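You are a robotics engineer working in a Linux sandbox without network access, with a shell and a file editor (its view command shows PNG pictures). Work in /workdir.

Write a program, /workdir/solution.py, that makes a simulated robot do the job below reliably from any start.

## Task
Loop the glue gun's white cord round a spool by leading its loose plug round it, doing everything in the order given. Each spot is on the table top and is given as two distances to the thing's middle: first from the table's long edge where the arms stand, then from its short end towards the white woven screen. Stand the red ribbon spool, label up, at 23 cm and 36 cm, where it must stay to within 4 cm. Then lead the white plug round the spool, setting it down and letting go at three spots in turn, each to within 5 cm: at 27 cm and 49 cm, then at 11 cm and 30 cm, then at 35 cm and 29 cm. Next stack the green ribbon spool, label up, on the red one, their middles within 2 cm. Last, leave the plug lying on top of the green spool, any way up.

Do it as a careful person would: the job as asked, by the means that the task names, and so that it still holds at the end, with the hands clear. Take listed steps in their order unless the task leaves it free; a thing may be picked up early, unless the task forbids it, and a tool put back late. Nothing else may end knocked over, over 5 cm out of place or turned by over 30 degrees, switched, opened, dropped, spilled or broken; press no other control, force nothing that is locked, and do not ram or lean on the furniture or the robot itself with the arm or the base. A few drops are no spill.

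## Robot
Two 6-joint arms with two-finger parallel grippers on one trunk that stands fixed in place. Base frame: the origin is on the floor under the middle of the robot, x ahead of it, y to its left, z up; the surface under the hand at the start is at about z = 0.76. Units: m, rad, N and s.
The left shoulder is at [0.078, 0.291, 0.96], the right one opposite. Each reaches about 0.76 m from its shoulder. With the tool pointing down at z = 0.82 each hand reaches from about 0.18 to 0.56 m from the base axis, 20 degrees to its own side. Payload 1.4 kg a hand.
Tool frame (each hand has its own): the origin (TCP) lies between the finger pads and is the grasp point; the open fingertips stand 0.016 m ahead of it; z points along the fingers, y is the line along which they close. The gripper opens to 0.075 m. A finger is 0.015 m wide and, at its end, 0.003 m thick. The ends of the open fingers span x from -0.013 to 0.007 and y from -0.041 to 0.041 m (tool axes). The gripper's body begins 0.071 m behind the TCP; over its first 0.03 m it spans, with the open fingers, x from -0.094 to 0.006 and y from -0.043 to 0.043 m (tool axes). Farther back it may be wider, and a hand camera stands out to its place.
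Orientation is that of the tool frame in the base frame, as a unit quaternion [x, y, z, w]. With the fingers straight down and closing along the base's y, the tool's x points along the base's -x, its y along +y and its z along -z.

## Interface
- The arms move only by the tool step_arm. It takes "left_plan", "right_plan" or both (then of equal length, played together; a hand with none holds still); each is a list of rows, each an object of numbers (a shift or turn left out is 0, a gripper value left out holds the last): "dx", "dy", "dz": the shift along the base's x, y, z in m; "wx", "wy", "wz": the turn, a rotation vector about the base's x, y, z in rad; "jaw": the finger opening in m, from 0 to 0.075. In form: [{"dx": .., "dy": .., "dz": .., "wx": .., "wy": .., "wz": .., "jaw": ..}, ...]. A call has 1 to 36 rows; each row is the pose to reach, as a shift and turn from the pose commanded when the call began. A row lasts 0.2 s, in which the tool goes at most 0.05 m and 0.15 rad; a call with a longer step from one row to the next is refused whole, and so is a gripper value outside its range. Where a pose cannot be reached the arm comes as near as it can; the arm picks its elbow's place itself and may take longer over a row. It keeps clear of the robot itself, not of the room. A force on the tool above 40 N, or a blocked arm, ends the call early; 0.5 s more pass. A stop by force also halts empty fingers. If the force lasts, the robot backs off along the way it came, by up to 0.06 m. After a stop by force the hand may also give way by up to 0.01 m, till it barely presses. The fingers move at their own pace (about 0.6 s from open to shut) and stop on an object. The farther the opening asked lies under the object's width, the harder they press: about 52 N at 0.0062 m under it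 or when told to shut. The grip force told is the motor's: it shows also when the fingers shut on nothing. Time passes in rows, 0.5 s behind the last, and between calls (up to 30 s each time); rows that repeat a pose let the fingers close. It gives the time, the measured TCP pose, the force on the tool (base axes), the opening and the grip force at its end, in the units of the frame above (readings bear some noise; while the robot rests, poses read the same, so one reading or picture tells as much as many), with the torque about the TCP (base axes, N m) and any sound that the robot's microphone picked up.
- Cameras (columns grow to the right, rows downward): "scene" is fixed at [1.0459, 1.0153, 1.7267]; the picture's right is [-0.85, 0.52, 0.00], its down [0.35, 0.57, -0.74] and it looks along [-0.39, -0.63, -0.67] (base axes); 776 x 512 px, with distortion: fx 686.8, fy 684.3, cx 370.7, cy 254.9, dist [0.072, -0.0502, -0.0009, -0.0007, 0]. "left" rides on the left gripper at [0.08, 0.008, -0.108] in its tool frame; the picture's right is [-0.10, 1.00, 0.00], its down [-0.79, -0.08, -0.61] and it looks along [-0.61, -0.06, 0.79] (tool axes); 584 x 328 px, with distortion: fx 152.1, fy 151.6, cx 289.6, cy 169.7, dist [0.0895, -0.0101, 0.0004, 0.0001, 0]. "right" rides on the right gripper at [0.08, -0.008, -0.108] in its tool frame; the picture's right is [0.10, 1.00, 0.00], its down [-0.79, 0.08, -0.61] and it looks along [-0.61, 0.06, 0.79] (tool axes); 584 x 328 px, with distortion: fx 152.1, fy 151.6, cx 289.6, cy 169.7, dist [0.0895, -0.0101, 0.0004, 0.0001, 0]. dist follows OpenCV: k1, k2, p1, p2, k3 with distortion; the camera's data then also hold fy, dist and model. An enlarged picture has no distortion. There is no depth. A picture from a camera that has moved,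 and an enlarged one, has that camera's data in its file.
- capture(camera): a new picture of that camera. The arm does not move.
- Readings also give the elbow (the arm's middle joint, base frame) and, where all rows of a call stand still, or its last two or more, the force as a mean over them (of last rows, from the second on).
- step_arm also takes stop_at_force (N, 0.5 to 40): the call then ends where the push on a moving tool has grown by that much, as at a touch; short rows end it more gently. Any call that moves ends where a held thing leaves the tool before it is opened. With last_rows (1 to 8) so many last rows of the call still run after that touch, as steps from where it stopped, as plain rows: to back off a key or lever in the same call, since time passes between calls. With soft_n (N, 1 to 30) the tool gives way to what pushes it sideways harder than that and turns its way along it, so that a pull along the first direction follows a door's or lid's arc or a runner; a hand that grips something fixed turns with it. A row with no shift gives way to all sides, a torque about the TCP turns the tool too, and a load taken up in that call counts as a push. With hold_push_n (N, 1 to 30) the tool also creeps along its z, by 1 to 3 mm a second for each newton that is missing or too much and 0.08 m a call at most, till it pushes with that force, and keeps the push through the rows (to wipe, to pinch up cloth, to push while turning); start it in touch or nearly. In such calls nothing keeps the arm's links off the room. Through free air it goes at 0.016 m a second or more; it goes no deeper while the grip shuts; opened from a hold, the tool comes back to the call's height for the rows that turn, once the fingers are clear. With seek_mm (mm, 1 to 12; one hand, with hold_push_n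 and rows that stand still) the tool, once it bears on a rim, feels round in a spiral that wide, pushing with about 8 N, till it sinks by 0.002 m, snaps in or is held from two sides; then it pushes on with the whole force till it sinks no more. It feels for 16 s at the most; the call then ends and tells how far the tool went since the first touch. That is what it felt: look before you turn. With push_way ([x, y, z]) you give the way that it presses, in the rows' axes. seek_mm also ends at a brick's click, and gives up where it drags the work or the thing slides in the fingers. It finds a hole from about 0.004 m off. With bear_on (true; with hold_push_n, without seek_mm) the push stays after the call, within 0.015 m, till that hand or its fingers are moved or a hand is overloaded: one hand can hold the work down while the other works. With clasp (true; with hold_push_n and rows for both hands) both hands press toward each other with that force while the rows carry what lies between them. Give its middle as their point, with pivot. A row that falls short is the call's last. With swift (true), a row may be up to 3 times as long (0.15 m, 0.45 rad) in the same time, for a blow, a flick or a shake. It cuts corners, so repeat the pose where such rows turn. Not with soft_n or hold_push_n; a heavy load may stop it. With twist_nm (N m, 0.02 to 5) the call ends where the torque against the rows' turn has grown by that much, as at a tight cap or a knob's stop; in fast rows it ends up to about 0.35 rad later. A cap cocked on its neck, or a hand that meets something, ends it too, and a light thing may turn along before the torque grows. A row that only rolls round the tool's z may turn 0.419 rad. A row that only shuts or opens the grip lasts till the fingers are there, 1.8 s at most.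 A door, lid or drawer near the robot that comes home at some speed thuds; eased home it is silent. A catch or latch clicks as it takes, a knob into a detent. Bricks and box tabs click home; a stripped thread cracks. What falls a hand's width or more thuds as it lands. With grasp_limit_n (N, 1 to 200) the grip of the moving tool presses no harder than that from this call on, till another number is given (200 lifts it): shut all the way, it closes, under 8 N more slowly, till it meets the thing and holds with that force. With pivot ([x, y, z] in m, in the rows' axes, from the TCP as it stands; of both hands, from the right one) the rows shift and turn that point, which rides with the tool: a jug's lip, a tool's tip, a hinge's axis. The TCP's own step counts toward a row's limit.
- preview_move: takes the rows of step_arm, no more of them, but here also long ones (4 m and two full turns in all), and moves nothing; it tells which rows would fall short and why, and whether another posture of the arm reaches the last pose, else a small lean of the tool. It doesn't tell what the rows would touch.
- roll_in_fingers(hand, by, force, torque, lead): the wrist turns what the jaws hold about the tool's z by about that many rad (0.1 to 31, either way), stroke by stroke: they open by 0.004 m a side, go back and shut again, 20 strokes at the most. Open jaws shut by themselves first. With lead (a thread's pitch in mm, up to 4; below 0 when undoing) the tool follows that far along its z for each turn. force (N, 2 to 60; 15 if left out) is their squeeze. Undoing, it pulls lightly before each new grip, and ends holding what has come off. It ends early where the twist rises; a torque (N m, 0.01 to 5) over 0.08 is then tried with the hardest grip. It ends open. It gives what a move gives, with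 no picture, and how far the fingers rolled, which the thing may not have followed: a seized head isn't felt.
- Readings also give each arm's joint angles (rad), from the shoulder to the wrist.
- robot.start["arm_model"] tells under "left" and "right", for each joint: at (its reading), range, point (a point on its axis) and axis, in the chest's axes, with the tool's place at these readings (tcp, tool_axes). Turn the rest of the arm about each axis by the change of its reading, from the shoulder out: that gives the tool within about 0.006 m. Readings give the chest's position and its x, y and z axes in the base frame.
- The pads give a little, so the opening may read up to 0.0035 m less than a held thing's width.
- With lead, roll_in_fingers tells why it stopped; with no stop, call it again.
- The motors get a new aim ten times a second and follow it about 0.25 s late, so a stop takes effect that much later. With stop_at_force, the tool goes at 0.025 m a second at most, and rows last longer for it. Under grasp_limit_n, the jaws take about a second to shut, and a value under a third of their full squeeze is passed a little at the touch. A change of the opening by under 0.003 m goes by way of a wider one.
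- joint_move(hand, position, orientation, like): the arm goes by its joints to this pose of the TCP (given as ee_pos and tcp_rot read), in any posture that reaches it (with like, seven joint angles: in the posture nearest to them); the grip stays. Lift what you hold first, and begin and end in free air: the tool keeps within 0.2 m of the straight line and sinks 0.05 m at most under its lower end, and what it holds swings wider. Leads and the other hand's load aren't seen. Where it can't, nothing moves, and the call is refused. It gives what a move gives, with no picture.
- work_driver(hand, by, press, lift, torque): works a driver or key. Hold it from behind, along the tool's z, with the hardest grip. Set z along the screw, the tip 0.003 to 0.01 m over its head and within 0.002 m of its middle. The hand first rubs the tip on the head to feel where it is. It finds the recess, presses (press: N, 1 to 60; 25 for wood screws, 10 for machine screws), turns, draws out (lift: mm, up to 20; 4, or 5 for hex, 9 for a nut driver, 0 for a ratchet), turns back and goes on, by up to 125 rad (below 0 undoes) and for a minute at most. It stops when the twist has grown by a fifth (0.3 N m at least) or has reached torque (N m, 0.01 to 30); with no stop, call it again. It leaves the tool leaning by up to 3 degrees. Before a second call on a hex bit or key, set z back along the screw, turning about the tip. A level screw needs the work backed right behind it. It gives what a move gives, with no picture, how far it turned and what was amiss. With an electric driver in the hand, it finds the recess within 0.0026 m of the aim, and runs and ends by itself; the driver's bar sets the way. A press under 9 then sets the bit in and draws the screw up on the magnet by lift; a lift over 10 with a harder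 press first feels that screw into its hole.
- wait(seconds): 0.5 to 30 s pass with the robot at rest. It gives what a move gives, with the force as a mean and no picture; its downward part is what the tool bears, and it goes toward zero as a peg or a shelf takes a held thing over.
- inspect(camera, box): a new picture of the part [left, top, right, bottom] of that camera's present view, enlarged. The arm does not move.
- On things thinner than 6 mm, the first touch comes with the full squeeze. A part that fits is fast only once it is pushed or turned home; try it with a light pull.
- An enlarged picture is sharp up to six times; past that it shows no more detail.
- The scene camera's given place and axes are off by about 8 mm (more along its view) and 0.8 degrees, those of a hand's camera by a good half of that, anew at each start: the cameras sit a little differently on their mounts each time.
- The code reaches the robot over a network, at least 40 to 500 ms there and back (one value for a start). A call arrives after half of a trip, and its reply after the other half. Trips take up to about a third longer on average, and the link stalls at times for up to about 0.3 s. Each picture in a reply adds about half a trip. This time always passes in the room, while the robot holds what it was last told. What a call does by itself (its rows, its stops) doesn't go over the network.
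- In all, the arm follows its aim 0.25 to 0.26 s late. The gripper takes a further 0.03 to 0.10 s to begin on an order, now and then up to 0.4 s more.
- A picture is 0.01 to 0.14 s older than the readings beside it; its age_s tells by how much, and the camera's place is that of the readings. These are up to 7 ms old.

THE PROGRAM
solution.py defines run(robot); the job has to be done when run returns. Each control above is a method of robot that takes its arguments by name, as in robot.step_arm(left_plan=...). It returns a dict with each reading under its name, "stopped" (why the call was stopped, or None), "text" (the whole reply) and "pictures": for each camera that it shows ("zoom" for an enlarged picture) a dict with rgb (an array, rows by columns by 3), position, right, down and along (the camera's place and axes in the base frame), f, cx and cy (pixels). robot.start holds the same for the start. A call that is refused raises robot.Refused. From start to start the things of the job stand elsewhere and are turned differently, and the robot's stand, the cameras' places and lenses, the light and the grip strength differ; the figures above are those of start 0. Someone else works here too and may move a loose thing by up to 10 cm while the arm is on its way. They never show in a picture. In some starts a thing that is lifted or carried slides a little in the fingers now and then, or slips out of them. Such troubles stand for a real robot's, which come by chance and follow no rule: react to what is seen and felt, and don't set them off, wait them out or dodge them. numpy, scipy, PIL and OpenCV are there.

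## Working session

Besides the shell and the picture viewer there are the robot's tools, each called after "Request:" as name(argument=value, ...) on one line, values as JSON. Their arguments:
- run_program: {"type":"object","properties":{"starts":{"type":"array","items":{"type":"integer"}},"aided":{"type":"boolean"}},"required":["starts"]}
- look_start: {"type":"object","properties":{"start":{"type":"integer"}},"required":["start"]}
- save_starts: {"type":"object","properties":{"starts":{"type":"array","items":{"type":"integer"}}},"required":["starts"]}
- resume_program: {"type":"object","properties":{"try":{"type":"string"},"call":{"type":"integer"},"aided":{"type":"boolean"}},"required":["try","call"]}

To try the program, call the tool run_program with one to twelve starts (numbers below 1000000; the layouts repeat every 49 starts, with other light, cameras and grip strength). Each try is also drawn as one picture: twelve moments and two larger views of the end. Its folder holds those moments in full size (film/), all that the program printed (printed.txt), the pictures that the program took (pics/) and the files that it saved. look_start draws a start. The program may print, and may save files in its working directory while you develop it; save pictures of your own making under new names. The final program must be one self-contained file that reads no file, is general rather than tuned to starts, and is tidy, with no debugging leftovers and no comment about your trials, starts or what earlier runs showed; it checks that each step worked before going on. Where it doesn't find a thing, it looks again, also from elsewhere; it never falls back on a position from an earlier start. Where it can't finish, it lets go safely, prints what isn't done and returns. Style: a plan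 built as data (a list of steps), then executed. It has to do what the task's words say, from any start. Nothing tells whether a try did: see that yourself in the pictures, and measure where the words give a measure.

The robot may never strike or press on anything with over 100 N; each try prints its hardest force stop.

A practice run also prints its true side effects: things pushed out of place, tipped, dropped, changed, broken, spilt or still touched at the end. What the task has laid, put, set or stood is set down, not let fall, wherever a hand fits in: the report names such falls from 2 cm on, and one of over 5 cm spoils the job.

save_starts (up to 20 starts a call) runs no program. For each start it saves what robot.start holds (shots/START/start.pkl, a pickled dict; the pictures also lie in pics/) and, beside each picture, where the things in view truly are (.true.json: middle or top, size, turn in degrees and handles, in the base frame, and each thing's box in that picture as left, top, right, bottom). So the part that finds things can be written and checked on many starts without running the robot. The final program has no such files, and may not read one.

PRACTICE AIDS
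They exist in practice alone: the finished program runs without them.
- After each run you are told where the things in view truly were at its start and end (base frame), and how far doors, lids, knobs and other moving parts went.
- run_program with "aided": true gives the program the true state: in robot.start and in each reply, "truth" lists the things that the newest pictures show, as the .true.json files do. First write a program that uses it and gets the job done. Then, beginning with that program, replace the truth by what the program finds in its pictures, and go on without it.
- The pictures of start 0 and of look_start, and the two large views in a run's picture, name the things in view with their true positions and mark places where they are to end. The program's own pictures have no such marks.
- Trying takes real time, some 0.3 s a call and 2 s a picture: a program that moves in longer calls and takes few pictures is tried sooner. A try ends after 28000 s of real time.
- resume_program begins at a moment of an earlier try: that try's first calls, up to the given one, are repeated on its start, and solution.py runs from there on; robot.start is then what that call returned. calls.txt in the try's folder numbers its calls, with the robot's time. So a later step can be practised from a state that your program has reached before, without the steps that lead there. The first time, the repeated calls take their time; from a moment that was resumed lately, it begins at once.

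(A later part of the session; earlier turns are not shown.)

```bash
cd /workdir && cat src/d_arm.py src/e_job.py
```

```text
# ---------------------------------------------------------------- moving

HAND_BALLS = np.array([(0, 0, 0), (-0.015, 0, -0.04), (-0.07, 0, -0.08), (-0.015, 0, -0.08), (-0.044, 0, -0.12),
                       (0.04, 0, -0.11), (0.08, 0, -0.108)])
BALLS = np.array([0.03, 0.045, 0.08, 0.065, 0.045, 0.02, 0.025, 0.045, 0.05, 0.04, 0.04])


def tool_rotation(bearing, pitch, yaw, roll):
    """Tool orientation from the arm's bearing and its wrist angles; all zero is fingers down, camera behind."""
    bearing, pitch, yaw, roll = np.broadcast_arrays(bearing, pitch, yaw, roll)
    lean = Rotation.from_euler("ZYX", np.stack([bearing, -pitch, yaw], -1).reshape(-1, 3)).as_matrix()
    return (lean @ np.diag([-1.0, 1.0, -1.0]) @ turn_z(roll.ravel() * 1.0)).reshape(roll.shape + (3, 3))


def hand_outline(opening):
    """Points on the outside of the fingers, the gripper's body and the camera, in the tool frame."""
    fingers = [(x, side * (opening / 2 + thick), z) for side in (-1, 1)
               for z, thick, xs in ((0.016, 0.003, (-0.013, 0.007)), (-0.01, 0.007, (-0.025, 0.007)),
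                                    (-0.04, 0.016, (-0.05, 0.007)), (-0.065, 0.026, (-0.09, -0.04, 0.007)))
               for x in xs]
    camera = [np.array([0.08, 0.0, -0.108]) + d for d in np.r_[np.eye(3), -np.eye(3)] * [0.017, 0.025, 0.017]]
    return np.array(fingers + camera + [(0.04, 0.0, -0.11), (0.006, 0.0, -0.071), (-0.094, 0.0, -0.071)])


def hand_solids(opening):
    """Convex solids that cover the fingers and the gripper's body, in the tool frame."""
    cuts = ((0.017, 0.004, -0.007), (-0.004, 0.008, -0.017), (-0.03, 0.02, -0.035), (-0.052, 0.03, -0.06), (-0.071, 0.03, -0.09))
    solids = [[(x, y, z) for x in (-0.094, 0.008) for y in (-0.062, 0.062) for z in (-0.06, -0.1)]]
    for side in (-1, 1):
        for pair in zip(cuts, cuts[1:]):
            solids.append([(x, side * (opening / 2 + y), z) for z, thick, back in pair
                           for x in (back, 0.008) for y in (-0.001, thick)])
    return np.array(solids)


class Reach:
    """Closed-form kinematics of one arm, from the robot's own description of it."""

    def __init__(self, model, chest):
        joints = [0, 1, 3, 4, 5, 6]
        points, axes = np.array(model["point"])[joints] + chest, np.array(model["axis"])[joints]
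        tcp, rot = np.array(model["tcp"]) + chest, np.array(model["tool_axes"]).T
        wrist = points[5] + axes[5] * ((points[4] - points[5]) @ axes[5])
        self.base = at_height(points[0], points[1, 2])
        self.stand_off = gap(points[1], self.base)
        self.links = np.linalg.norm(np.diff([*points[1:4], wrist], axis=0), axis=1)
        self.wrist = rot.T @ (wrist - tcp)
        ranges = np.array(model["range"])[joints[1:]]
        self.limits = ranges + (self.joints(tcp, rot)[0] - np.array(model["at"])[joints[1:]])[:, None]
        self.limits[3:] = np.diff(ranges[3:]) / 2 * [-1, 1]

    def wrist_angles(self, pos, rot):
        """Bearing, pitch, yaw and roll, as tool_rotation takes them."""
        z, x = rot[..., 2], rot[..., 0]
        out = unit((pos + rot @ self.wrist - self.base) * FLAT)
        pitch = np.arctan2((z * out).sum(-1), -z[..., 2])
        yaw = np.arcsin(np.clip((z * np.cross(UP, out)).sum(-1), -1, 1))
        back = -out * np.cos(pitch)[..., None] - UP * np.sin(pitch)[..., None]
        roll = np.arctan2((np.cross(back, x) * z).sum(-1), (back * x).sum(-1))
        return np.stack([heading(out), pitch, yaw, roll], -1)

    def joints(self, pos, rot):
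        """Shoulder, elbow and the three wrist joints for tool poses, and the span from shoulder to wrist."""
        _, pitch, yaw, roll = np.moveaxis(self.wrist_angles(pos, rot), -1, 0)
        upper, fore, link = self.links
        wrist = pos + rot @ self.wrist
        out = gap(wrist, self.base) - self.stand_off - link * np.sin(pitch)
        rise = wrist[..., 2] - self.base[2] + link * np.cos(pitch)
        span = np.hypot(out, rise)
        bend = np.arccos(np.clip((span ** 2 - upper ** 2 - fore ** 2) / (2 * upper * fore), -1, 1))
        shoulder = np.arctan2(out, rise) - np.arctan2(fore * np.sin(bend), upper + fore * np.cos(bend))
        return np.stack([shoulder, bend, np.pi - pitch - shoulder - bend, yaw, roll], -1), span

    def spare(self, pos, rot):
        """Reach left over at these tool poses; negative where a pose is out of reach or near a joint's end."""
        q, span = self.joints(pos, rot)
        free = ((q > self.limits[:, 0] + 0.08) & (q < self.limits[:, 1] - 0.08)).all(-1)
        free &= (abs(q[..., 3]) < 0.9) & (span > 0.15)
        return np.where(free, self.links[:2].sum() - span, -1.0)

    def ease(self, pos, rot):
        """The pose, drawn in and leant outwards as far as the arm's length and its wrist demand."""
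        for _ in range(8):
            q, span = self.joints(pos, rot)
            out = unit((pos + rot @ self.wrist - self.base) * FLAT)
            pos = pos - max(span - self.links[:2].sum() + 0.008, 0.0) * out
            lean = np.clip(q[2] - self.limits[2, 1] + 0.08, 0.0, 0.15)
            rot = Rotation.from_rotvec(0.6 * lean * np.cross(out, UP)).as_matrix() @ rot
        return pos, rot

    def balls(self, pos, rot):
        """Centres of the balls (radii in BALLS) that cover the hand and the forearm at these poses."""
        shoulder = self.joints(pos, rot)[0][..., :1]
        pitch = self.wrist_angles(pos, rot)[..., 1:2]
        wrist = pos + rot @ self.wrist
        out = unit((wrist - self.base) * FLAT)
        elbow = self.base + self.stand_off * out + self.links[0] * (np.sin(shoulder) * out + np.cos(shoulder) * UP)
        joint = wrist - self.links[2] * (np.sin(pitch) * out - np.cos(pitch) * UP)
        arm = np.stack([wrist, joint, 0.67 * joint + 0.33 * elbow, 0.33 * joint + 0.67 * elbow], -2)
        return np.concatenate([pos[..., None, :] + HAND_BALLS @ np.swapaxes(rot, -1, -2), arm], -2)

    def facing(self, pos, pitch=0.0, roll=0.0):
        """The orientation that leans the fingers outwards by pitch at this place."""
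        rot = tool_rotation(heading(pos - self.base), pitch, 0.0, roll)
        return tool_rotation(heading(pos + rot @ self.wrist - self.base), pitch, 0.0, roll)


class Hand:
    """One arm with its gripper and camera."""

    def __init__(self, link, name):
        start = link.robot.start
        self.link, self.name = link, name
        self.reach = Reach(start["arm_model"][name], np.array(start["chest position"]))
        self.aim = self.pose()
        self.lens = View(start["pictures"][name])
        pos, rot = self.aim
        self.mount = rot.T @ (self.lens.position - pos), self.lens.axes @ rot
        self.shifts = []

    def pose(self):
        reading = self.link.reading
        return np.array(reading[f"{self.name}_ee_pos"]), Rotation.from_quat(reading[f"{self.name}_tcp_rot"]).as_matrix()

    def opening(self):
        return self.link.reading[f"{self.name}_opening"]

    def send(self, rows, **options):
        reading = self.link.reading = self.link.robot.step_arm(**{f"{self.name}_plan": rows}, **options)
        return not reading["stopped"] and "out of reach" not in reading["text"]

    def between(self, poses, step):
        """Poses a row apart on the way from the present aim through these, turning by the wrist's own angles."""
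        way = []
        for (pos0, rot0), (pos1, rot1) in zip([self.aim] + poses, poses):
            a0, a1 = self.reach.wrist_angles(pos0, rot0), self.reach.wrist_angles(pos1, rot1)
            fine = Rotation.from_matrix(tool_rotation(*np.linspace(a0, a1, 21).T))
            turn = 20 * (fine[1:] * fine[:-1].inv()).magnitude().max()
            count = int(np.ceil(max(np.linalg.norm(pos1 - pos0) / step, turn / 0.12, 1) - 1e-6))
            way += [(pos0 + part * (pos1 - pos0), tool_rotation(*(a0 + part * (a1 - a0))))
                    for part in np.linspace(0, 1, count + 1)[1:]]
        return way

    def follow(self, poses, step=0.015, jaw=None, ease=False):
        """Move through the poses; False if the move was stopped or fell short."""
        way = self.between(poses, step)
        if ease:
            way = self.between([self.reach.ease(*pose) for pose in way], 0.045)
        way.append(way[-1])
        while way:
            batch, way = way[:36], way[36:]
            rows = []
            for pos, rot in batch:
                values = np.r_[pos - self.aim[0], Rotation.from_matrix(rot @ self.aim[1].T).as_rotvec()]
                rows.append(dict(zip(("dx", "dy", "dz", "wx", "wy", "wz"), values.tolist())))
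                if jaw is not None:
                    rows[-1]["jaw"] = jaw
            done = self.send(rows)
            self.aim = batch[-1] if done else self.pose()
            if not done:
                return False
        return True

    def error(self, pos, rot):
        now_pos, now_rot = self.pose()
        return pos - now_pos, Rotation.from_matrix(rot @ now_rot.T)

    def shift(self, by, step=0.01):
        return self.follow([(self.aim[0] + by, self.aim[1])], step)

    def settle(self, pos, rot, tolerance=(0.003, 0.003, 0.003), tries=4):
        """Correct the aim until the readings agree with the pose, within a tolerance along each tool axis."""
        for attempt in range(tries + 1):
            shift, turn = self.error(pos, rot)
            off = abs(shift @ rot) > tolerance
            if not off.any() and turn.magnitude() < 0.04:
                return True
            aim = self.aim[0] + 0.8 * rot @ (shift @ rot * np.where(off, 1.0, 0.5))
            if attempt == tries or np.linalg.norm(aim - pos) > 0.025:
                return False
            self.follow([(aim, turn.as_matrix() @ self.aim[1])], 0.01)

    def travel(self, pos, rot, jaw=None):
        """Go to a pose, or near it, by way of the free air over the things on the table."""
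        if gap(self.aim[0], pos) > 0.04 or self.error(pos, rot)[1].magnitude() > 0.3:
            overs = [(p + UP * max(TRAVEL_Z - min((p + hand_outline(OPEN) @ r.T)[:, 2].min(), p[2] - 0.02), 0.0), r)
                     for p, r in (self.aim, (pos, rot))]
            if not self.follow(overs, 0.035, jaw, ease=True):
                return False
        return self.follow([(pos, rot)], 0.02, jaw, ease=True)

    def set_jaw(self, opening, force=None):
        self.send([{"jaw": opening}] * 2, **({"grasp_limit_n": force} if force else {}))

    def look(self, point=None, radius=None):
        """A picture from the hand camera; enlarged round a point if one is given."""
        pos, rot = self.pose()
        if point is None:
            picture = self.link.robot.capture(camera=self.name)["pictures"][self.name]
        else:
            self.lens.position, self.lens.axes = pos + rot @ self.mount[0], self.mount[1] @ rot.T
            picture = self.link.enlarge(self.name, self.lens, point, radius)
            if self.opening() > 0.05:
                shift = camera_shift(View(picture), pos, rot, self.opening())
                if shift is not None:
                    self.shifts.append(shift)
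        view = View(picture, rot @ np.median(self.shifts, axis=0) if self.shifts else 0.0)
        view.hide(pos + hand_solids(self.opening()) @ rot.T)
        return view


class Link:
    """The robot and its latest readings."""

    def __init__(self, robot):
        self.robot, self.reading = robot, robot.start

    def enlarge(self, camera, lens, point, radius):
        """An enlarged picture of a ball round the point."""
        sight = unit(point - lens.position)
        side = unit(np.cross(sight, lens.axes[1]))
        pixels = lens.project(point + radius * np.array([side, -side, np.cross(sight, side), np.cross(side, sight)]))
        middle, half = pixels.mean(0), np.ptp(pixels, axis=0) / 2
        half = lens.size / 2 * np.clip((2 * half / lens.size).max(), 1 / 6, 0.9)
        middle = np.clip(middle, half, lens.size - half)
        box = np.r_[np.ceil(middle - half), np.floor(middle + half)].astype(int).tolist()
        return self.robot.inspect(camera=camera, box=box)["pictures"]["zoom"]


# ---------------------------------------------------------------- the job

class Unfinished(Exception):
    """A step could not be done."""


Plug = namedtuple("Plug", "centre cord")  # the middle of its body, and the heading in which the cord leaves it
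Carry = namedtuple("Carry", "hand grasp rots")


def clearance(pos, rot, opening, obstacles):
    """Least distance from the hand at these poses to the table, the plinth and upright cylinders."""
    points = pos[..., None, :] + hand_outline(opening) @ np.swapaxes(rot, -1, -2)
    least = np.minimum(points[..., 2] - TABLE_Z, np.maximum(points[..., 0] - PLINTH_X, points[..., 2] - 0.92))
    for top, radius in obstacles:
        least = np.minimum(least, np.maximum(gap(points, top) - radius, points[..., 2] - top[2]) - 0.008)
    return least.min(-1)


class Job:
    def __init__(self, robot):
        self.link = Link(robot)
        self.hands = [Hand(self.link, name) for name in ("left", "right")]
        self.scene = View(robot.start["pictures"]["scene"])
        self.corner = self.table_axes = None
        self.spools = {}
        self.plug = None

    def spot(self, from_edge, from_end):
        return self.corner + np.array([from_edge, from_end]) @ self.table_axes

    def park(self, hand):
        place = at_height(hand.reach.base * [1, 1.25, 1] + [0.2, 0, 0], 0.98)
        if np.linalg.norm(hand.aim[0] - place) > 0.02:
            hand.travel(place, hand.reach.facing(place), OPEN)

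    def take_turn(self, hand):
        for other in self.hands:
            if other is not hand:
                self.park(other)

    def obstacles(self, but=None):
        found = [(top, SPOOL_RADIUS) for colour, top in self.spools.items() if colour != but]
        if self.plug and but != "plug":
            found.append((self.plug.centre + 0.015 * UP, 0.025))
        return found

    # ---- the table

    def measure_edge(self, hand, inward, places):
        """Find an edge from above, looking along it, then measure it with the fingers close over it."""
        along = np.cross(UP, inward) * (1 if inward[1] else -1)
        rot = tool_rotation(heading(along), 0.0, 0.0, 0.0)
        for place in places:
            hand.travel(place, rot, OPEN)
            hand.look(hand.pose()[0], 0.05)
            rough = table_edge(hand.look(), inward, place + 0.1 * along, 0.25)
            if rough is None:
                continue
            over = place - rough[1] * ((place - rough[0]) @ rough[1] - 0.04)
            hand.travel(at_height(over, TABLE_Z + 0.06), rot)
            hand.look(hand.pose()[0], 0.05)
            edge = table_edge(hand.look(), inward, over + 0.03 * along, 0.14)
            note("edge", rough, edge)
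            if edge is not None:
                return over - edge[1] * ((over - edge[0]) @ edge[1]), edge[1]
        raise Unfinished("the table's edges were not found")

    def measure_table(self):
        hand = self.hands[0]
        self.take_turn(hand)
        on_end, from_end = self.measure_edge(hand, -np.eye(3)[1], np.array([[0.4, 0.4, 0.95], [0.34, 0.52, 0.98], [0.45, 0.3, 0.98]]))
        places = on_end * [0, 1, 0] + np.array([[0.28, -0.33, 0.95], [0.34, -0.25, 1.0], [0.24, -0.4, 1.0]])
        on_edge, inward = self.measure_edge(hand, np.eye(3)[0], places)
        inward = unit(inward + np.cross(UP, from_end))
        self.table_axes = np.array([inward, np.cross(inward, UP)])
        self.corner = at_height(on_edge + self.table_axes[1] * ((on_end - on_edge) @ self.table_axes[1]), TABLE_Z)
        note("corner", self.corner, np.degrees(heading(inward)), "goal", self.spot(0.23, 0.36))

    # ---- spools

    def search_views(self):
        """Pictures of the whole work place: the fixed camera's first, then the hands' from several places."""
        yield View(self.link.robot.capture(camera="scene")["pictures"]["scene"])
        for hand, spot in ((1, (0.2, 0.6)), (0, (0.22, 0.3)), (1, (0.3, 0.48)), (0, (0.28, 0.45))):
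            hand, place = self.hands[hand], at_height(self.spot(*spot), 0.95)
            self.take_turn(hand)
            rot = hand.reach.facing(place, 0.15)
            hand.travel(place, rot, OPEN)
            yield hand.look()

    def search_spool(self, colour):
        for view in self.search_views():
            middle = at_height(self.spot(0.27, 0.45), TABLE_Z + SPOOL_HEIGHT)
            top = spot_spool(view, colour, table_colour(view), middle, (0.3, 0.42))
            if top is not None:
                self.spools[colour] = top
                return
        raise Unfinished(f"the {colour} spool was not found")

    def see_spool(self, hand, colour, wide=False):
        """Measure a spool with the hand camera where it stands now; the middle of its top, or None."""
        guess = self.spools[colour]
        view = hand.look() if wide else hand.look(guess, 0.06)
        white = table_colour(view)
        rough = spot_spool(view, colour, white, guess, 0.16)
        if rough is None:
            return None if wide else self.see_spool(hand, colour, True)
        if wide or gap(rough, guess) > 0.03:
            view, guess = hand.look(rough, 0.07), rough
        found = measure_spool(view, colour, white, guess)
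        note("spool", colour, found)
        if found is None:
            self.spools[colour] = rough
            return None
        self.spools[colour] = found[0]
        return found[0]

    def plan_spool(self, colour, goal):
        """The hand and its orientations for taking the spool and for standing its top at goal, or None."""
        best = (np.inf, None)
        lean, toward = np.meshgrid(np.arange(0, 0.9, 0.04), np.arange(-1.2, 1.21, 0.15), indexing="ij")
        for hand in self.hands:
            ends = []
            for top in (self.spools[colour], goal):
                rot = tool_rotation(heading(top - hand.reach.base) + toward, lean, 0.0, 0.0)
                pos = top - SPOOL_GRIP * UP + np.zeros_like(rot[..., 0])
                spare = np.minimum(hand.reach.spare(pos, rot), hand.reach.spare(pos + 0.06 * UP, rot) + 0.006)
                others = [o for o in self.obstacles(colour) if gap(o[0], top) > 0.02]
                cost = 0.4 * abs(toward) + 20 * np.maximum(0.03 - spare, 0)
                cost += 100 * np.maximum(0.002 - clearance(pos, rot, OPEN, others), 0)
                cost = np.where(spare > 0.012, cost, np.inf)
                ends.append((cost.min(1), rot[np.arange(len(rot)), cost.argmin(1)]))
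            total = ends[0][0] + ends[1][0] + lean[:, 0]
            if total.min() < best[0]:
                best = (total.min(), (hand, ends[0][1][total.argmin()], ends[1][1][total.argmin()]))
        return best[1]

    def grip_spool(self, hand, colour, rot):
        """Centre the open fingers over the spool, lower them round it and shut them."""
        planned = self.spools[colour]
        hand.travel(planned + 0.05 * UP, rot, OPEN)
        top = self.see_spool(hand, colour)
        if top is None or gap(top, planned) > 0.05:
            return False
        for _ in range(5):
            hover = top + 0.028 * UP
            hand.follow([(hover, rot)], 0.015) if _ == 0 else None
            hand.settle(hover, rot, (0.004, 0.0008, 0.005))
            top = self.see_spool(hand, colour)
            if top is None or gap(top, planned) > 0.05:
                return False
            off = (top - hand.pose()[0]) * FLAT @ rot
            note("  off", off)
            if abs(off[1]) < 0.0013 and abs(off[0]) < 0.005:
                break
        grip = top - SPOOL_GRIP * UP
        hand.shift((grip - hand.pose()[0]) * UP, 0.008)
        for _ in range(3):
            short = (grip - hand.pose()[0])[2]
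            if short > -0.003 or hand.aim[0][2] < grip[2] - 0.018:
                break
            hand.shift(short * UP)
        note("  at", hand.pose()[0] - grip)
        if hand.pose()[0][2] < grip[2] + 0.008:
            hand.set_jaw(0.0, SPOOL_FORCE)
            note("  opening", hand.opening())
            if hand.opening() > 2 * SPOOL_RADIUS - 0.006:
                return True
            hand.set_jaw(OPEN)
        hand.follow([(top + 0.05 * UP, rot)], 0.015)
        return False

    def set_down(self, hand, level):
        """Lower the hand towards a level until what it holds bears on something."""
        hand.shift(UP * min(level + 0.006 - hand.pose()[0][2], 0.0), 0.008)
        for _ in range(8):
            before = hand.pose()[0][2]
            hand.shift(-0.004 * UP)
            now = hand.pose()[0][2]
            note("  down", now - level, before - now, hand.aim[0][2] - now)
            if now < level - 0.012 or (before - now < 0.0015 and hand.aim[0][2] < now - 0.008):
                break

    def move_spool(self, colour, goal, onto=None):
        """Carry a spool low over the table and stand it with its top at goal."""
        plan = self.plan_spool(colour, goal)
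        if plan is None:
            raise Unfinished(f"the {colour} spool is out of reach")
        hand, take, put = plan
        note("PLAN", colour, hand.name, np.degrees(np.arccos(-take[2, 2])))
        self.take_turn(hand)
        if not self.grip_spool(hand, colour, take):
            return None
        pos, rot = hand.pose()
        held = rot.T @ (self.spools[colour] - pos)
        lift = max(pos[2] + 0.03, goal[2] + 0.02)
        end = goal - put @ held
        hand.follow([(at_height(pos, lift), take), (at_height(end, lift), put)], 0.02)
        self.spools[colour] = hand.pose()[0] + hand.pose()[1] @ held
        hand.look(self.spools[colour], 0.06)
        hand.settle(at_height(end, lift), put, (0.003, 0.003, 0.01))
        self.set_down(hand, end[2])
        hand.set_jaw(OPEN)
        self.spools[colour] = hand.pose()[0] + hand.pose()[1] @ held
        hand.shift(0.075 * UP, 0.012)
        return self.see_spool(hand, colour)

    # ---- the plug

    def plan_carry(self, hands, way, turns, other=None):
        """The best hand, grasp and orientations for carrying the plug through the places of way; or None.

        turns holds how far the plug should have turned at each place; other is the other hand's balls.
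        """
        plug, obstacles, best = self.plug, self.obstacles("plug"), (np.inf, None)
        side = turn_z(plug.cord)[:, 1]
        flip, lean = (g.ravel() for g in np.meshgrid([0, np.pi], np.arange(-1.2, 1.21, 0.1)))
        square = Rotation.from_rotvec(np.outer(lean, side)).as_matrix() @ tool_rotation(plug.cord + flip, 0, 0, 0)
        twist, tip = (g.ravel() for g in np.meshgrid(np.arange(-0.5, 0.51, 0.1), np.arange(-0.8, 0.81, 0.1)))
        skews = Rotation.from_rotvec(np.outer(twist, UP) + np.outer(tip, np.cross(side, UP)))
        short = np.arange(-2.4, 2.41, 0.15)
        carried = turn_z(turns + np.outer(short, np.linspace(0, 1, len(way) + 1)[1:]))[None] @ square[:, None, None]
        grasps = skews.as_matrix()[None] @ square[:, None]
        for hand in hands:
            def strain(pos, rot, opening):
                spare = hand.reach.spare(pos, rot)
                cost = np.where(spare > 0.002, 20 * np.maximum(0.02 - spare, 0), np.inf)
                cost += 100 * np.maximum(0.008 - clearance(pos, rot, opening, obstacles), 0)
                balls = hand.reach.balls(pos, rot)
                cost += 40 * np.maximum(np.minimum(0.13 + BALLS - balls[..., 0], 0.24 - abs(balls[..., 1])), 0).max(-1)
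                if other is not None:
                    apart = np.linalg.norm(balls[..., None, :] - other, axis=-1) - BALLS[:, None] - BALLS
                    cost += 40 * np.maximum(0.01 - apart.min((-1, -2)), 0)
                return cost

            pos = plug.centre - grasps @ PLUG_GRIP
            take = np.maximum(strain(pos, grasps, PLUG_OPEN), strain(pos + back_off(grasps), grasps, PLUG_OPEN))
            take += skews.magnitude() + 2 * np.maximum(skews.magnitude() - 0.3, 0)
            poses = way - carried @ PLUG_GRIP
            last = carried[:, :, -1]
            put = strain(poses, carried, 0.035).max(-1) + strain(poses[:, :, -1] + back_off(last), last, PLUG_OPEN)
            rolls = hand.reach.wrist_angles(poses, carried)[..., 3]
            put += np.where((abs(np.diff(rolls)) < 2).all(-1), 0.8 * short ** 2, np.inf)
            jump = abs(hand.reach.wrist_angles(pos, grasps)[..., 3, None] - rolls[:, None, :, 0]) > 2
            total = np.where(jump, np.inf, take[:, :, None] + put[:, None] + 0.4 * abs(lean)[:, None, None])
            i, j, k = np.unravel_index(total.argmin(), total.shape)
            note("  plan", hand.name, total.min(), "take/put", take[i, j], put[i, k], "lean twist tip short", np.degrees([lean[i], twist[j], tip[j], short[k]]).round())
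            if total.min() < best[0]:
                best = (total.min(), Carry(hand, grasps[i, j], carried[i, k]))
        return best[1]

    def steadying_pose(self, hand, lean=0.8):
        """Where a hand's shut fingertips rest on the red spool, the hand leaning away to its own side."""
        away = np.radians(100 if hand.name == "left" else -115)
        rot = tool_rotation(away + np.pi, lean, 0.0, 0.0)
        return self.spools["red"] - rot @ FINGERTIP, rot

    def steady(self, hand):
        """Press on the red spool, so that the cord cannot drag it along."""
        pos, rot = self.steadying_pose(hand)
        hand.travel(pos + 0.04 * UP - 0.08 * rot[:, 2], rot, OPEN)
        self.see_spool(hand, "red")
        pos, rot = self.steadying_pose(hand)
        hand.follow([(pos + 0.02 * UP, rot)], jaw=0.0)
        hand.settle(pos + 0.02 * UP, rot, (0.005, 0.005, 0.01), 2)
        self.set_down(hand, pos[2])
        hand.shift(-0.004 * UP)

    def grip_plug(self, hand, rot):
        """Bring the fingers round the plug's body and shut them; True if they hold it."""
        planned = self.plug
        hand.travel(planned.centre - rot @ PLUG_GRIP + 1.8 * back_off(rot), rot, PLUG_OPEN)
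        self.see_plug(hand)
        if gap(self.plug.centre, planned.centre) > 0.03 or abs(wrap(self.plug.cord - planned.cord)) > 0.35:
            return False
        hover = self.plug.centre - rot @ PLUG_GRIP + 0.8 * back_off(rot)
        hand.follow([(hover, rot)])
        hand.settle(hover, rot, (0.004, 0.004, 0.005))
        self.see_plug(hand)
        grip = self.plug.centre - rot @ PLUG_GRIP
        hand.shift(grip - hand.pose()[0])
        hand.settle(grip, rot, (0.004, 0.005, 0.003), 2)
        hand.set_jaw(0.0, PLUG_FORCE)
        note("  opening", hand.opening(), hand.pose()[0] - grip)
        if hand.opening() > 0.02:
            return True
        hand.set_jaw(PLUG_OPEN)
        hand.shift(back_off(rot))
        return False

    def move_plug(self, way, turns, goal, hands, helper=None):
        """Carry the plug through the places of way and set it down on the surface at goal."""
        other = helper.reach.balls(*self.steadying_pose(helper)) if helper else None
        carry = self.plan_carry(hands, way, np.array(turns), other)
        if carry is None:
            raise Unfinished("the plug is out of reach")
        hand, height = carry.hand, self.plug.centre[2] - TABLE_Z
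        self.take_turn(hand)
        if not self.grip_plug(hand, carry.grasp):
            return False
        self.see_plug(hand)
        if helper:
            self.steady(helper)
        poses = list(zip(way - carry.rots @ PLUG_GRIP, carry.rots))
        ok = hand.follow(poses)
        end, rot = poses[-1]
        hand.settle(end, rot, (0.004, 0.004, 0.01), 2)
        self.see_plug(hand)
        self.set_down(hand, end[2] - way[-1][2] + goal[2] + height)
        note("  carried", ok, hand.opening())
        self.see_plug(hand)
        hand.set_jaw(PLUG_OPEN)
        hand.follow([(hand.aim[0] + 1.8 * back_off(rot), rot)], ease=True)
        self.see_plug(hand)
        if helper:
            helper.shift(0.03 * UP)
            self.park(helper)
        return gap(self.plug.centre, goal) < 0.03

    def round_red(self, polar):
        """Places for the plug's middle at angles (degrees from the table's cross axis) and distances from the red spool."""
        angles, radii = np.array(polar).T
        ways = turn_z(np.radians(angles) + heading(self.table_axes[0]))[:, :, 0]
        return at_height(self.spools["red"], self.plug.centre[2] + 0.008) + radii[:, None] * ways


def back_off(rot):
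    return 0.02 * UP - 0.035 * rot[..., 2]


SPOOL_GRIP, SPOOL_FORCE = 0.011, 20
PLUG_GRIP, PLUG_OPEN, PLUG_FORCE = np.array([-0.003, 0.0, 0.005]), 0.062, 30
```

```bash
cd /workdir && cat dev/x.py dev/rec.py dev/resume.py dev/truthplug.py dev/br2.py dev/stages.py
```

```text
def begin(robot):
    robot=_Rec(robot); j=Job(robot)
    f=[t for t in robot.start['truth'] if t['name']=='craft table far end'][0]['top']
    j.corner=np.array([f[0]-0.35,f[1]+0.22,TABLE_Z]); j.table_axes=np.array([[1.0,0,0],[0,-1.0,0]]); j.o=j.spot(0.23,0.36)
    sp=sorted([np.array(t['centre'])+[0,0,0.017] for t in robot.start['truth'] if t['name']=='ribbon spool'],key=lambda c:c[0])
    j.spools=dict(green=sp[0],red=sp[1]); note('origin',j.o)
    return robot,j
def lead(j,P,hands,level=0.0,mid=None,tag=''):
    """P rows: x,y,turn[,dz] relative to the red goal"""
    z=j.plug.centre[2]; way=np.array([j.plug.centre+0.01*UP]+[at_height(j.o+[p[0],p[1],0],z+(p[3] if len(p)>3 else 0.01)) for p in P])
    for attempt in range(3):
        way[0]=j.plug.centre+UP*max(0.01,way[1][2]-z-0.01)
        carry=j.plan_carry(hands,way,np.radians([0]+[p[2] for p in P]))
        if carry is None: raise Unfinished('reach')
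        hand=carry.hand; j.take_turn(hand)
        if j.grip_plug(hand,carry.grasp): break
    else: raise Unfinished('grip')
    j.see_plug(hand); height=j.plug.centre[2]-TABLE_Z
    poses=list(zip(way-carry.rots@PLUG_GRIP,carry.rots))
    for i,p in enumerate(poses):
        if not hand.follow([p],ease=True): hand.follow([(p[0],hand.aim[1])],ease=True)
        if mid and i in mid: mid[i](j,hand)
        if i: snap(j,f'{tag}.{i}')
    end,rot=poses[-1]; hand.settle(end,rot,(0.004,0.004,0.01),2)
    j.set_down(hand,end[2]-way[-1][2]+TABLE_Z+level+height); note('  carried',hand.opening()); j.see_plug(hand)
    hand.set_jaw(PLUG_OPEN); hand.follow([(hand.aim[0]+1.8*back_off(rot),rot)],ease=True); j.see_plug(hand)
    j.park(hand); snap(j,tag); j.see_plug(None)

def sweep(j,other):
    h=j.hands[1]; P=[j.o+[*p,0.028] for p in((0.12,-0.02),(0.12,-0.12),(0.04,-0.26))]
    rot=h.reach.facing(P[0],0.5)
    if not h.travel(P[0]+0.05*UP,rot,0.0):
        other.shift(np.array([-0.01,0.05,0.02])); h.travel(P[0]+0.05*UP,rot,0.0)
    h.follow([(p,h.reach.facing(p,0.5)) for p in P],ease=True); snap(j,'swept.')
def unsweep(j,other):
    h=j.hands[1]; h.shift(np.array([0.04,0.06,0.0])); h.shift(0.1*UP); j.park(h)
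def run(robot):
    robot,j=begin(robot); left,right=j.hands
    try:
        j.see_plug(None); snap(j,'start')
        for i in range(4):
            if j.move_spool('red',j.o+SPOOL_HEIGHT*UP) is not None: break
        for i in range(4):
            if (j.spools['green']-j.o)[1]<-0.3 or j.move_spool('green',j.o+[-0.13,-0.335,SPOOL_HEIGHT]) is not None: break
        j.see_plug(None)
        lead(j,[(0.08,-0.14,0,0.02),(-0.08,-0.15,-5,0.02),(0.03,-0.14,-20)],j.hands,tag='s1')
        if gap(j.plug.centre,j.o+[0.04,-0.13,0])>0.08: lead(j,[(0.08,-0.14,0,0.02),(-0.15,-0.15,-20,0.02),(0.03,-0.14,-50)],j.hands,tag='s1b')
        lead(j,[(-0.07,-0.13,-10),(-0.155,-0.02,-40,0.03),(-0.155,0.09,-75),(-0.125,0.06,-75)],[left],mid={2:sweep,3:unsweep},tag='s2')
        lead(j,[(-0.1,0.12,-45),(-0.03,0.15,-90),(0.1,0.09,-105),(0.1,0.085,-85)],[left],tag='s3')
        j.take_turn(left); p,r=j.steadying_pose(left,0.2); left.travel(p+0.06*UP,r,OPEN); j.see_spool(left,'red')
        for i in range(4):
            if j.move_spool('green',at_height(j.spools['red'],TABLE_Z+2*SPOOL_HEIGHT),'red') is not None: break
        for h in j.hands: j.park(h)
        j.see_plug(None); snap(j,'stacked')
        g=j.spools['green']-j.o
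        lead(j,[(0.05,0.1,-15,0.085),(g[0]-0.025,g[1]-0.03,-55,0.085),(g[0],g[1],-35,0.085)],[left],level=0.068,tag='end')
    except Unfinished as e: note('UNFINISHED',e)
    finally: _pickle.dump(_DATA,open('data.pkl','wb'))

# ---- development recorder
import pickle as _pickle, traceback as _tb
_LOG=open('log.txt','w'); _DATA=[]; _TRUTH={}
np.set_printoptions(precision=4,suppress=True,linewidth=200)
def note(*a):
    print(*[round(x,4) if isinstance(x,float) else x for x in a],file=_LOG); _LOG.flush()
class _Rec:
    def __init__(s,r): s._r=r; s.start=r.start; s.Refused=r.Refused; s.last=r.start; s.tag=''; s.n=0
    def __getattr__(s,name):
        f=getattr(s._r,name)
        def call(**kw):
            r=f(**kw); s.n+=1
            if 'time_s' in r: s.last=r
            if r.get('stopped'): note('   STOP',name,r['stopped'])
            extra=[l for l in r['text'].split('\n') if 'sound' in l or 'short' in l or 'heard' in l]
            if extra: note('   TEXT',extra[0][:10],extra[0][-95:])
            for t in r.get('truth') or []:
                if t['name']=='glue gun plug': _TRUTH['plug']=t
            for k,p in r.get('pictures',{}).items():
                cam=kw.get('camera',k); q=dict(p); q['rgb']=None
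                q['jpg']=cv2.imencode('.png',p['rgb'])[1]
                _DATA.append(dict(n=s.n,cam=cam,zoom=k=='zoom',tag=_tb.extract_stack()[-4].name+'/'+_tb.extract_stack()[-3].name,pic=q,t=s.last['time_s'],
                    truth=[t for t in r.get('truth') or [] if t['name'] in('glue gun plug','ribbon spool','craft table far end')],
                    pose=None if cam=='scene' else (np.array(s.last[cam+'_ee_pos']),Rotation.from_quat(s.last[cam+'_tcp_rot']).as_matrix()),
                    opening=None if cam=='scene' else s.last[cam+'_opening']))
            return r
        return call

def resumed(robot,layout):
    class R: pass
    robot=_Rec(robot)
    robot.start=_pickle.load(open(f'/workdir/shots/{layout}/start.pkl','rb'))
    j=Job(robot); j.link.reading=robot.wait(seconds=0.5)
    for h in j.hands: h.aim=h.pose()
    return robot,j
def snap(j,tag):
    r=j.link.robot.capture(camera='scene'); _DATA[-1]['tag']=tag
    t=_TRUTH['plug']; note(tag,'plug',t['centre'],t['yaw'],t['tilt'],[x['centre'] for x in r['truth'] if x['name']=='ribbon spool'],[(x['centre'],x['yaw']) for x in r['truth'] if x['name'] in('hot glue gun','wooden slat')],'call',j.link.robot.n)
def see_plug(self,hand):
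    if hand is None:
        self.link.robot.capture(camera='scene')
    else:
        hand.look(self.plug.centre if gap(self.plug.centre,hand.pose()[0])<0.07 else hand.pose()[0],0.06)
    t=_TRUTH['plug']; C=np.array(t['centre']); C[2]+=0.008*np.cos(np.radians(t['tilt']))
    self.plug=Plug(C,np.radians(t['yaw']+90))
    note('   PLUG',t['centre'],t['yaw'],t['tilt'], [x['centre'] for x in _DATA[-1]['truth'] if x['name']=='ribbon spool'],'call',self.link.robot.n)
Job.see_plug=see_plug
import sys,re,numpy as np
np.set_printoptions(precision=1,suppress=True)
for run in sys.argv[1:]:
    print('==',run); o=None; out=[]; txt=0
    for l in open(run+'/log.txt').read().split('\n'):
        if l.startswith('origin'): o=np.array(l[l.index('[')+1:l.index(']')].split(),float)
        m=re.match(r'(\S+) plug (\[.*?\]) (\S+) (\S+) (\[.*?\]\]|\[\])',l)
        if m:
            p=(np.array(eval(m[2]))-o)*100; sp=[(np.array(s)-o)*100 for s in eval(m[5])]; sp=[s for s in sp if np.hypot(*s[:2])<15]
            out.append(f"{m[1]}({p[0]:.0f},{p[1]:.0f},{p[2]:.0f} {(float(m[3])-270+180)%360-180:.0f}/{m[4]})"+('' if '.' in m[1] else ''.join(f'<{s[0]:.1f},{s[1]:.1f}>' for s in sp)+' c'+l.split()[-1]))
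            if '.' not in m[1]: print(*out); out=[]
        elif 'TEXT' in l:
            if not txt: out.append('!'+re.sub(r'.*row \d+: ','',l)[:34])
            txt=1; continue
        elif 'STOP' in l: out.append('!'+l[17:50])
        elif '  opening 0.0 ' in l: out.append('MISS')
        elif 'UNFIN' in l: out.append(l)
        elif '  plan' in l: out.append(l[7]+'%.1f'%float(l.split()[2])+re.sub(r'[. ]+',' ',l[l.index('['):]))
        txt=0
    print(*out)
import sys; sys.path.insert(0,'/workdir/dev')
from sheet import *
for f in ('a_head','b_view'): exec(open(f'/workdir/src/{f}.py').read())
ims=[];L=[]; tags=sys.argv[1].split(',')
for r in sys.argv[2:]:
  D=data(r)
  for t in tags:
    d=[d for d in D if d['cam']=='scene' and d['tag']==t]
    if not d: ims.append(np.zeros((10,10,3))); L.append(''); continue
    d=d[-1]; v=View(d['pic']); c=v.project(np.array([0.55,0.03,0.76])).astype(int)
    ims.append(np.pad(v.rgb,((200,200),(200,200),(0,0)))[c[1]+200-100:c[1]+200+100,c[0]+200-160:c[0]+200+160]); L.append(r[5:]+' '+t)
sheet(ims,w=400,cols=len(tags),labels=L,aspect=0.625)
```

```bash
cd /workdir && ls runs | tr '\n' ' ' && cat sur/model.py && cat sur/p2.py && wc -l sur/*.py && cat dev/sheet.py
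```

```text
004_start9 005_start0 005_start25 005_start8 006_start0 007_start0 008_start1 009_start0 010_start0 011_start0 012_start0 013_start0 014_start0 014_start11 015_start0 016_start0 016_start10 016_start11 017_start0 017_start17 017_start45 017_start48 018_start11 018_start13 018_start44 018_start45 018_start48 018_start6 """Own rough model of cord, plug and spools. Frame: red spool's goal is the origin, table top z=0."""
import numpy as np, mujoco, cv2
from scipy.spatial.transform import Rotation as R
from scipy.interpolate import CubicSpline
P0=dict(EI=1.9e-3,w=0.03,mp=0.03,ms=0.016,mu=0.35,muc=0.7,mus=0.5,damp=0.15,seg=0.036,pin=0.0065,length=1.12)
def rest_curve(px,py,yaw,deep):
    c=np.radians(yaw+90); d=np.array([np.cos(c),np.sin(c),0]); P=np.array([px,py,0.029])
    e=P+0.03*d; k=e+0.04*d-[0,0,0.004]
    h=abs((np.degrees(c)+180)%360-180)
    ys=k[1]+0.02*d[1]-0.01
    pts=[e,e+0.02*d,k]
    if h>100:
        s=np.sign(d[1]) or 1
        pts+=[[k[0]+0.012,k[1]+s*0.025*min(1,(180-h)/40),0.008]]
        pts+=[[0.5*(k[0]+0.293)+0.02,k[1]+s*0.035*min(1,(180-h)/40),0.004]]
    elif k[0]<0.2: pts+=[[0.5*(k[0]+0.293),0.5*(k[1]+ys)+0.01*d[1],0.008]]
    ye=min(ys-0.04,-0.17)
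    if k[0]<0.27: pts+=[[0.293,ys,0.031]]
    pts+=[[0.39,min(0.5*(ys+ye),-0.135),0.018],[0.475,ye,0.004],[0.515,ye+0.01,-0.06],[0.52,ye+0.06,-0.75*deep],[0.52,-0.02,-deep],[0.515,0.105,-0.62*deep],[0.497,0.165,-0.03],[0.46,0.15,0.01],[0.43,0.11,0.016]]
    pts=np.array(pts,float); t=np.r_[0,np.cumsum(np.linalg.norm(np.diff(pts,axis=0),axis=1))]
    q=CubicSpline(t,pts)(np.linspace(0,t[-1],600)); return P,q
class Sim:
    def __init__(s,px,py,yaw,red=(0,0),green=(-0.1,-0.2),**kw):
        p=s.p={**P0,**kw}
        for dp in np.arange(0.1,0.4,0.005):
            P,q=rest_curve(px,py,yaw,dp)
            if np.linalg.norm(np.diff(q,axis=0),axis=1).sum()>p['length']: break
        L=np.r_[0,np.cumsum(np.linalg.norm(np.diff(q,axis=0),axis=1))]; s.L=L[-1]
        n=int(round(L[-1]/p['seg'])); q=np.stack([np.interp(np.linspace(0,L[-1],n+1),L,q[:,i]) for i in range(3)],1)[::-1]; l=L[-1]/n
        f=lambda v:' '.join('%.6f'%x for x in v); k=p['EI']/l
        x=''
        for i in range(n):
            x+=f'<body name="c{i}" pos="{f(q[i]-(q[i-1] if i else 0))}"><joint type="ball" stiffness="{k}" damping="{k*p["damp"]}" armature="2e-6"/><geom type="capsule" size="0.0025" fromto="0 0 0 {f(q[i+1]-q[i])}" mass="{p["w"]*l}" priority="2" friction="{p["muc"]}" contype="2" conaffinity="1"/>'
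        x+=f'''<body name="plug" pos="{f(P-q[n-1])}" euler="0 0 {yaw}"><geom type="box" size="0.015 0.017 0.0125" mass="{p['mp']*0.9}"/>
        <geom type="box" size="0.001 0.003 0.008" pos="{p['pin']} 0 -0.0205" mass="{p['mp']*0.05}"/><geom type="box" size="0.001 0.003 0.008" pos="-{p['pin']} 0 -0.0205" mass="{p['mp']*0.05}"/>
        <geom type="capsule" size="0.004" fromto="0 0.017 0 0 0.028 0" mass="0.0005" contype="2" conaffinity="1"/></body>'''+'</body>'*n
        sp=lambda nm,c:f'''<body name="{nm}" pos="{c[0]} {c[1]} 0.017"><freejoint/><geom type="cylinder" size="0.031 0.015" mass="{p['ms']*0.8}"/><geom type="cylinder" priority="1" friction="{p['mus']}" size="0.035 0.001" pos="0 0 0.016" mass="{p['ms']*0.1}"/><geom type="cylinder" priority="1" friction="{p['mus']}" size="0.035 0.001" pos="0 0 -0.016" mass="{p['ms']*0.1}"/></body>'''
        xml=f'''<mujoco><option timestep="0.004" integrator="implicitfast" cone="elliptic" impratio="10"><flag multiccd="enable"/></option><default><geom friction="{p['mu']} 0.005 0.0001" solref="0.01 1" solimp="0.95 0.99 0.001"/></default><worldbody>
        <geom type="box" size="0.35 0.8 0.015" pos="0.12 -0.44 -0.015"/><geom type="box" size="0.0125 0.18 0.013" pos="0.293 -0.22 0.013"/>
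        <geom type="capsule" size="0.002" fromto="0.345 -0.085 0.002 0.375 -0.06 0.05"/><geom type="capsule" size="0.002" fromto="0.395 -0.098 0.002 0.375 -0.06 0.05"/><geom type="capsule" size="0.002" fromto="0.395 -0.098 0.002 0.345 -0.085 0.002"/>
        <geom type="capsule" size="0.012" fromto="0.365 -0.1 0.045 0.395 0.0 0.13"/><geom type="capsule" size="0.013" fromto="0.39 0 0.1 0.42 0.075 0.02"/>
        {x}{sp('red',red)}{sp('green',green)}<body name="hand" mocap="true"/><body name="hold" mocap="true"/><body name="finger" mocap="true" pos="0 0 1"><geom type="capsule" size="0.006" fromto="0 0 -0.01 0 0 0.1" contype="0" conaffinity="2" priority="3" friction="0.8"/></body></worldbody>
        <equality><weld body1="hand" body2="plug" active="false" solref="0.01 1" solimp="0.999 0.9999 0.001" relpose="0 0 0 1 0 0 0" torquescale="1"/>{"".join(f'<weld name="w{i}" body1="hand" body2="c{i}" active="false" solref="0.01 1" solimp="0.999 0.9999 0.001" relpose="0 0 0 1 0 0 0" torquescale="1"/>' for i in range(n))}<weld name="hold" body1="hold" body2="red" active="false" relpose="0 0 0 1 0 0 0" solref="0.01 1" torquescale="0.1"/></equality></mujoco>'''
        s.m=mujoco.MjModel.from_xml_string(xml); s.d=mujoco.MjData(s.m); s.n=n; s.frames=[]; s.maxred=0; s.red0=np.array(red); s.run(1.5)
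    def run(s,t):
        for _ in range(max(1,int(t/0.04))): mujoco.mj_step(s.m,s.d,10)
        s.maxred=max(s.maxred,np.linalg.norm(s.pos('red')[:2]-s.red0))
    def pos(s,n='plug'): return s.d.body(n).xpos.copy()
    def rot(s,n='plug'): return s.d.body(n).xmat.reshape(3,3).copy()
    def state(s):
        r=s.rot(); return s.pos(),np.degrees(np.arctan2(-r[0,1],r[1,1])),np.degrees(np.arccos(np.clip(r[2,2],-1,1)))
    def cord(s): return np.array([s.pos(f'c{i}') for i in range(s.n)]+[s.pos()])
    def grab(s): s.d.mocap_pos[0]=s.pos(); s.d.mocap_quat[0]=s.d.body('plug').xquat; s.d.eq_active[0]=1
    def hold(s,on): s.d.mocap_pos[1]=s.pos('red'); s.d.mocap_quat[1]=s.d.body('red').xquat; s.d.eq_active[s.n+1]=on; s.run(0.04 if on else 1.5)
    def move(s,pos,turn=0,rotvec=None,v=0.1):
        p0=s.d.mocap_pos[0].copy(); r0=R.from_quat(s.d.mocap_quat[0],scalar_first=True); rv=np.radians([0,0,turn]) if rotvec is None else np.array(rotvec)
        n=int(max(np.linalg.norm(pos-p0)/v,np.linalg.norm(rv)/0.7)/0.04)+1
        for a in np.linspace(0,1,n+1)[1:]:
            s.d.mocap_pos[0]=p0+a*(pos-p0); s.d.mocap_quat[0]=(R.from_rotvec(a*rv)*r0).as_quat(scalar_first=True); s.run(0.04)
    def grabcord(s,x):
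        c=s.cord(); i=int(np.argmin(abs(c[:-1,0]-x)+(c[:-1,2]<-0.002))); s.d.mocap_pos[0]=c[i]; s.d.mocap_quat[0]=s.d.body(f'c{i}').xquat; s.d.eq_active[1+i]=1; return (s.n-i)*s.L/s.n+0.03
    def drop(s): s.run(0.5); s.d.eq_active[:s.n+1]=0; s.run(2.0)
    def sweep(s,pts,v=0.1):
        s.d.mocap_pos[2]=[*pts[0],0]
        for a,b in zip(pts,pts[1:]):
            a,b=np.array(a),np.array(b)
            for t in np.linspace(0,1,int(np.linalg.norm(b-a)/v/0.008)+2): s.d.mocap_pos[2][:2]=a+t*(b-a); mujoco.mj_step(s.m,s.d,2)
        s.run(0.2)
    def unsweep(s):
        for z in np.linspace(0,0.12,15): s.d.mocap_pos[2][2]=z; s.run(0.04)
        s.d.mocap_pos[2]=[0,0,1]; s.run(0.5)
    def height(s):
        pts=np.array([[x*0.015,y*0.017,z*0.0125] for x in(-1,1) for y in(-1,1) for z in(-1,1)]+[[x*0.0075,y*0.003,-0.0285] for x in(-1,1) for y in(-1,1)]+[[0,0.03,0]])
        return -(pts@s.rot().T)[:,2].min()
    def release(s,level=0.0):
        s.move(np.r_[s.d.mocap_pos[0][:2],level+s.height()+0.0003]); s.run(1.0); s.d.eq_active[0]=0; s.run(2.5)
    def put(s,n,pos):
        a=s.m.jnt_qposadr[s.m.body(n).jntadr[0]]; s.d.qpos[a:a+7]=[*pos,1,0,0,0]; s.run(1.0)
    def winding(s):
        c=s.cord()[:,:2]-s.pos('red')[:2]; c=c[np.linalg.norm(c,axis=1)>0.036]; a=np.unwrap(np.arctan2(c[:,1],c[:,0])); return np.degrees(a[-1]-a[0])
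    def snap(s,tag=''):
        im=np.full((250,300,3),255,np.uint8); T=lambda p:(int(105+p[0]*380),int(105-p[1]*380))
        cv2.rectangle(im,T((-0.23,0.36)),T((0.47,-0.4)),(200,200,200),1); cv2.rectangle(im,T((0.28,-0.04)),T((0.305,-0.4)),(150,150,150),1); cv2.line(im,T((0.37,-0.09)),T((0.42,0.1)),(150,150,150),3)
        for g in((0.04,-0.13),(-0.12,0.06),(0.12,0.07),): cv2.circle(im,T(g),19,(225,225,225),1)
        cv2.circle(im,T((0,0)),1,(0,0,0),-1); cv2.circle(im,T(s.pos('red')),13,(0,0,220),1); cv2.circle(im,T(s.pos('green')),13,(0,160,0),1)
        c=s.cord()
        for a,b in zip(c,c[1:]):
            z=(a[2]+b[2])/2; cv2.line(im,T(a),T(b),(180,180,180) if z<-0.003 else (0,0,0) if z<0.006 else (255,80,0) if z<0.034 else (200,0,255),2)
        r=s.rot(); P=s.pos(); cv2.circle(im,T(P),6,(0,120,255),-1); cv2.line(im,T(P),T(P-0.04*r[:,2]),(0,0,0),1)
        cv2.putText(im,f'{tag} t{s.state()[2]:.0f} z{P[2]*1000:.0f}',(2,12),0,0.42,(0,0,0),1); s.frames.append(im)
def save(rows,out='/workdir/dev/a.png',scale=1.0):
    n=max(map(len,rows)); im=np.vstack([np.hstack(r+[r[0]*0]*(n-len(r))) for r in rows]); cv2.imwrite(out,cv2.resize(im,None,fx=scale,fy=scale,interpolation=cv2.INTER_AREA))
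from pol import *
import pickle,copy,os,time
def start(h,kw,green=(-0.1,0.3)):
    s=Sim(0.19,-0.11,h+270,green=green,**kw)
    fn=f'/tmp/s1_{h}_{sorted(kw.items())}.pkl'
    if os.path.exists(fn):
        s.d.qpos[:]=pickle.load(open(fn,'rb')); s.d.qvel[:]=0; s.run(0.2)
    else:
        lead(s,[np.r_[s.pos()[:2],0.03],np.r_[S1+[-0.03,-0.01],0.04],S1],[0,0,0])
        for i in range(2):
            if err(s,S1)>3: lead(s,[S1],[0])
        pickle.dump(s.d.qpos.copy(),open(fn,'wb'))
    s.maxred=0; return s
def Lfree(s):
    c=s.cord(); i=np.argmin(np.linalg.norm(c[8:,:2]-[0.37,-0.11],axis=1)+np.maximum(-c[8:,2],0))+8
    return np.linalg.norm(np.diff(c[i:],axis=0),axis=1).sum()
def go(s,P,snapat=(),level=0.0):
    s.grab(); t0=0; z=s.height()
    for i,p in enumerate(P):
        if p[0]=='sweep': s.sweep(p[1]); s.snap(f'L{Lfree(s):.2f}'); s.unsweep(); continue
        s.move(np.r_[p[:2],z+(p[3] if len(p)>3 else 0.008)],p[2]-t0,v=0.12); t0=p[2]
        if i in snapat: s.snap(f'L{Lfree(s):.2f}')
    y=s.state()[1]; s.release(level); return (s.state()[1]-y+180)%360-180
def f6(a):
    h,kw,o=a; s=start(h,kw); L=[f'{h:4d}']
    red=lambda:f'red{s.maxred*100:.1f}'
    r=go(s,o['P2'],o['s2']); L+=['|',err(s,S2),f'r{r:.0f}',red(),f'L{Lfree(s):.2f}']; s.snap(f'h{h}')
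    r=go(s,o['P3'],o['s3']); L+=['|',err(s,S3),f'r{r:.0f}',red(),f'L{Lfree(s):.2f}',f'w{s.winding():.0f}']; s.snap()
    s.put('green',s.pos('red')+[0,0,0.0345]); g=s.pos('green')[:2]; p=s.pos()
    r=go(s,[[p[0],p[1],o['t4'][0],0.085],[g[0],g[1],o['t4'][1],0.085]],level=0.068); L+=['|',ontop(s),f'r{r:.0f}',red(),f'w{s.winding():.0f}']; s.snap()
    return L,s.frames
if __name__=='__main__':
    t=time.time()
    o=dict(P2=[[-0.05,-0.15,-20],[-0.17,-0.12,-90],[-0.19,0.0,-150],[-0.19,0.07,-180],[-0.13,0.055,-130],[-0.12,0.05,-85]],s2=[3],
           P3=[[-0.14,0.08,-60],[-0.1,0.14,-130],[0.0,0.13,-150],[0.09,0.1,-130],[0.1,0.09,-90]],s3=[2],t4=[0,20])
    test(f6,{},o,scale=0.72); print(time.time()-t)
   17 sur/cmp.py
   26 sur/fit.py
   33 sur/fit2.py
   11 sur/grid.py
   92 sur/model.py
   36 sur/p2.py
   21 sur/p3.py
   32 sur/pol.py
    4 sur/t.py
  272 total
import sys,pickle,cv2,numpy as np
def data(run):
    D=pickle.load(open(run+'/data.pkl','rb'))
    for d in D:
        if d['pic'].get('jpg') is not None: d['pic']['rgb']=cv2.imdecode(d['pic'].pop('jpg'),1)
    return D
def sheet(ims,out='/workdir/dev/a.png',w=300,cols=6,labels=None,aspect=0.6):
    o=[]
    for i,im in enumerate(ims):
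        if im.ndim==2: im=np.dstack([im]*3)
        im=np.clip(im,0,255).astype(np.uint8)
        h=int(w*aspect); s=min(w/im.shape[1],h/im.shape[0])
        im=cv2.resize(np.ascontiguousarray(im[:,:,::-1]),(int(im.shape[1]*s),int(im.shape[0]*s)),interpolation=cv2.INTER_AREA)
        im=np.pad(im,((0,h-im.shape[0]),(0,w-im.shape[1]),(0,0)))
        cv2.putText(im,str(labels[i] if labels else i),(3,14),0,0.45,(255,0,255),1); o.append(im)
    while len(o)%cols: o.append(o[0]*0)
    cv2.imwrite(out,np.vstack([np.hstack(o[i:i+cols]) for i in range(0,len(o),cols)]))
if __name__=='__main__':
    D=data(sys.argv[1])
    idx=[i for i,d in enumerate(D) if len(sys.argv)<3 or eval(sys.argv[2])]
    w=int(sys.argv[3]) if len(sys.argv)>3 else 300
    sheet([D[i]['pic']['rgb'] for i in idx],w=w,cols=1800//w,labels=[f"{i} c{D[i]['n']} {D[i]['cam']} {D[i]['tag']}" for i in idx])
```

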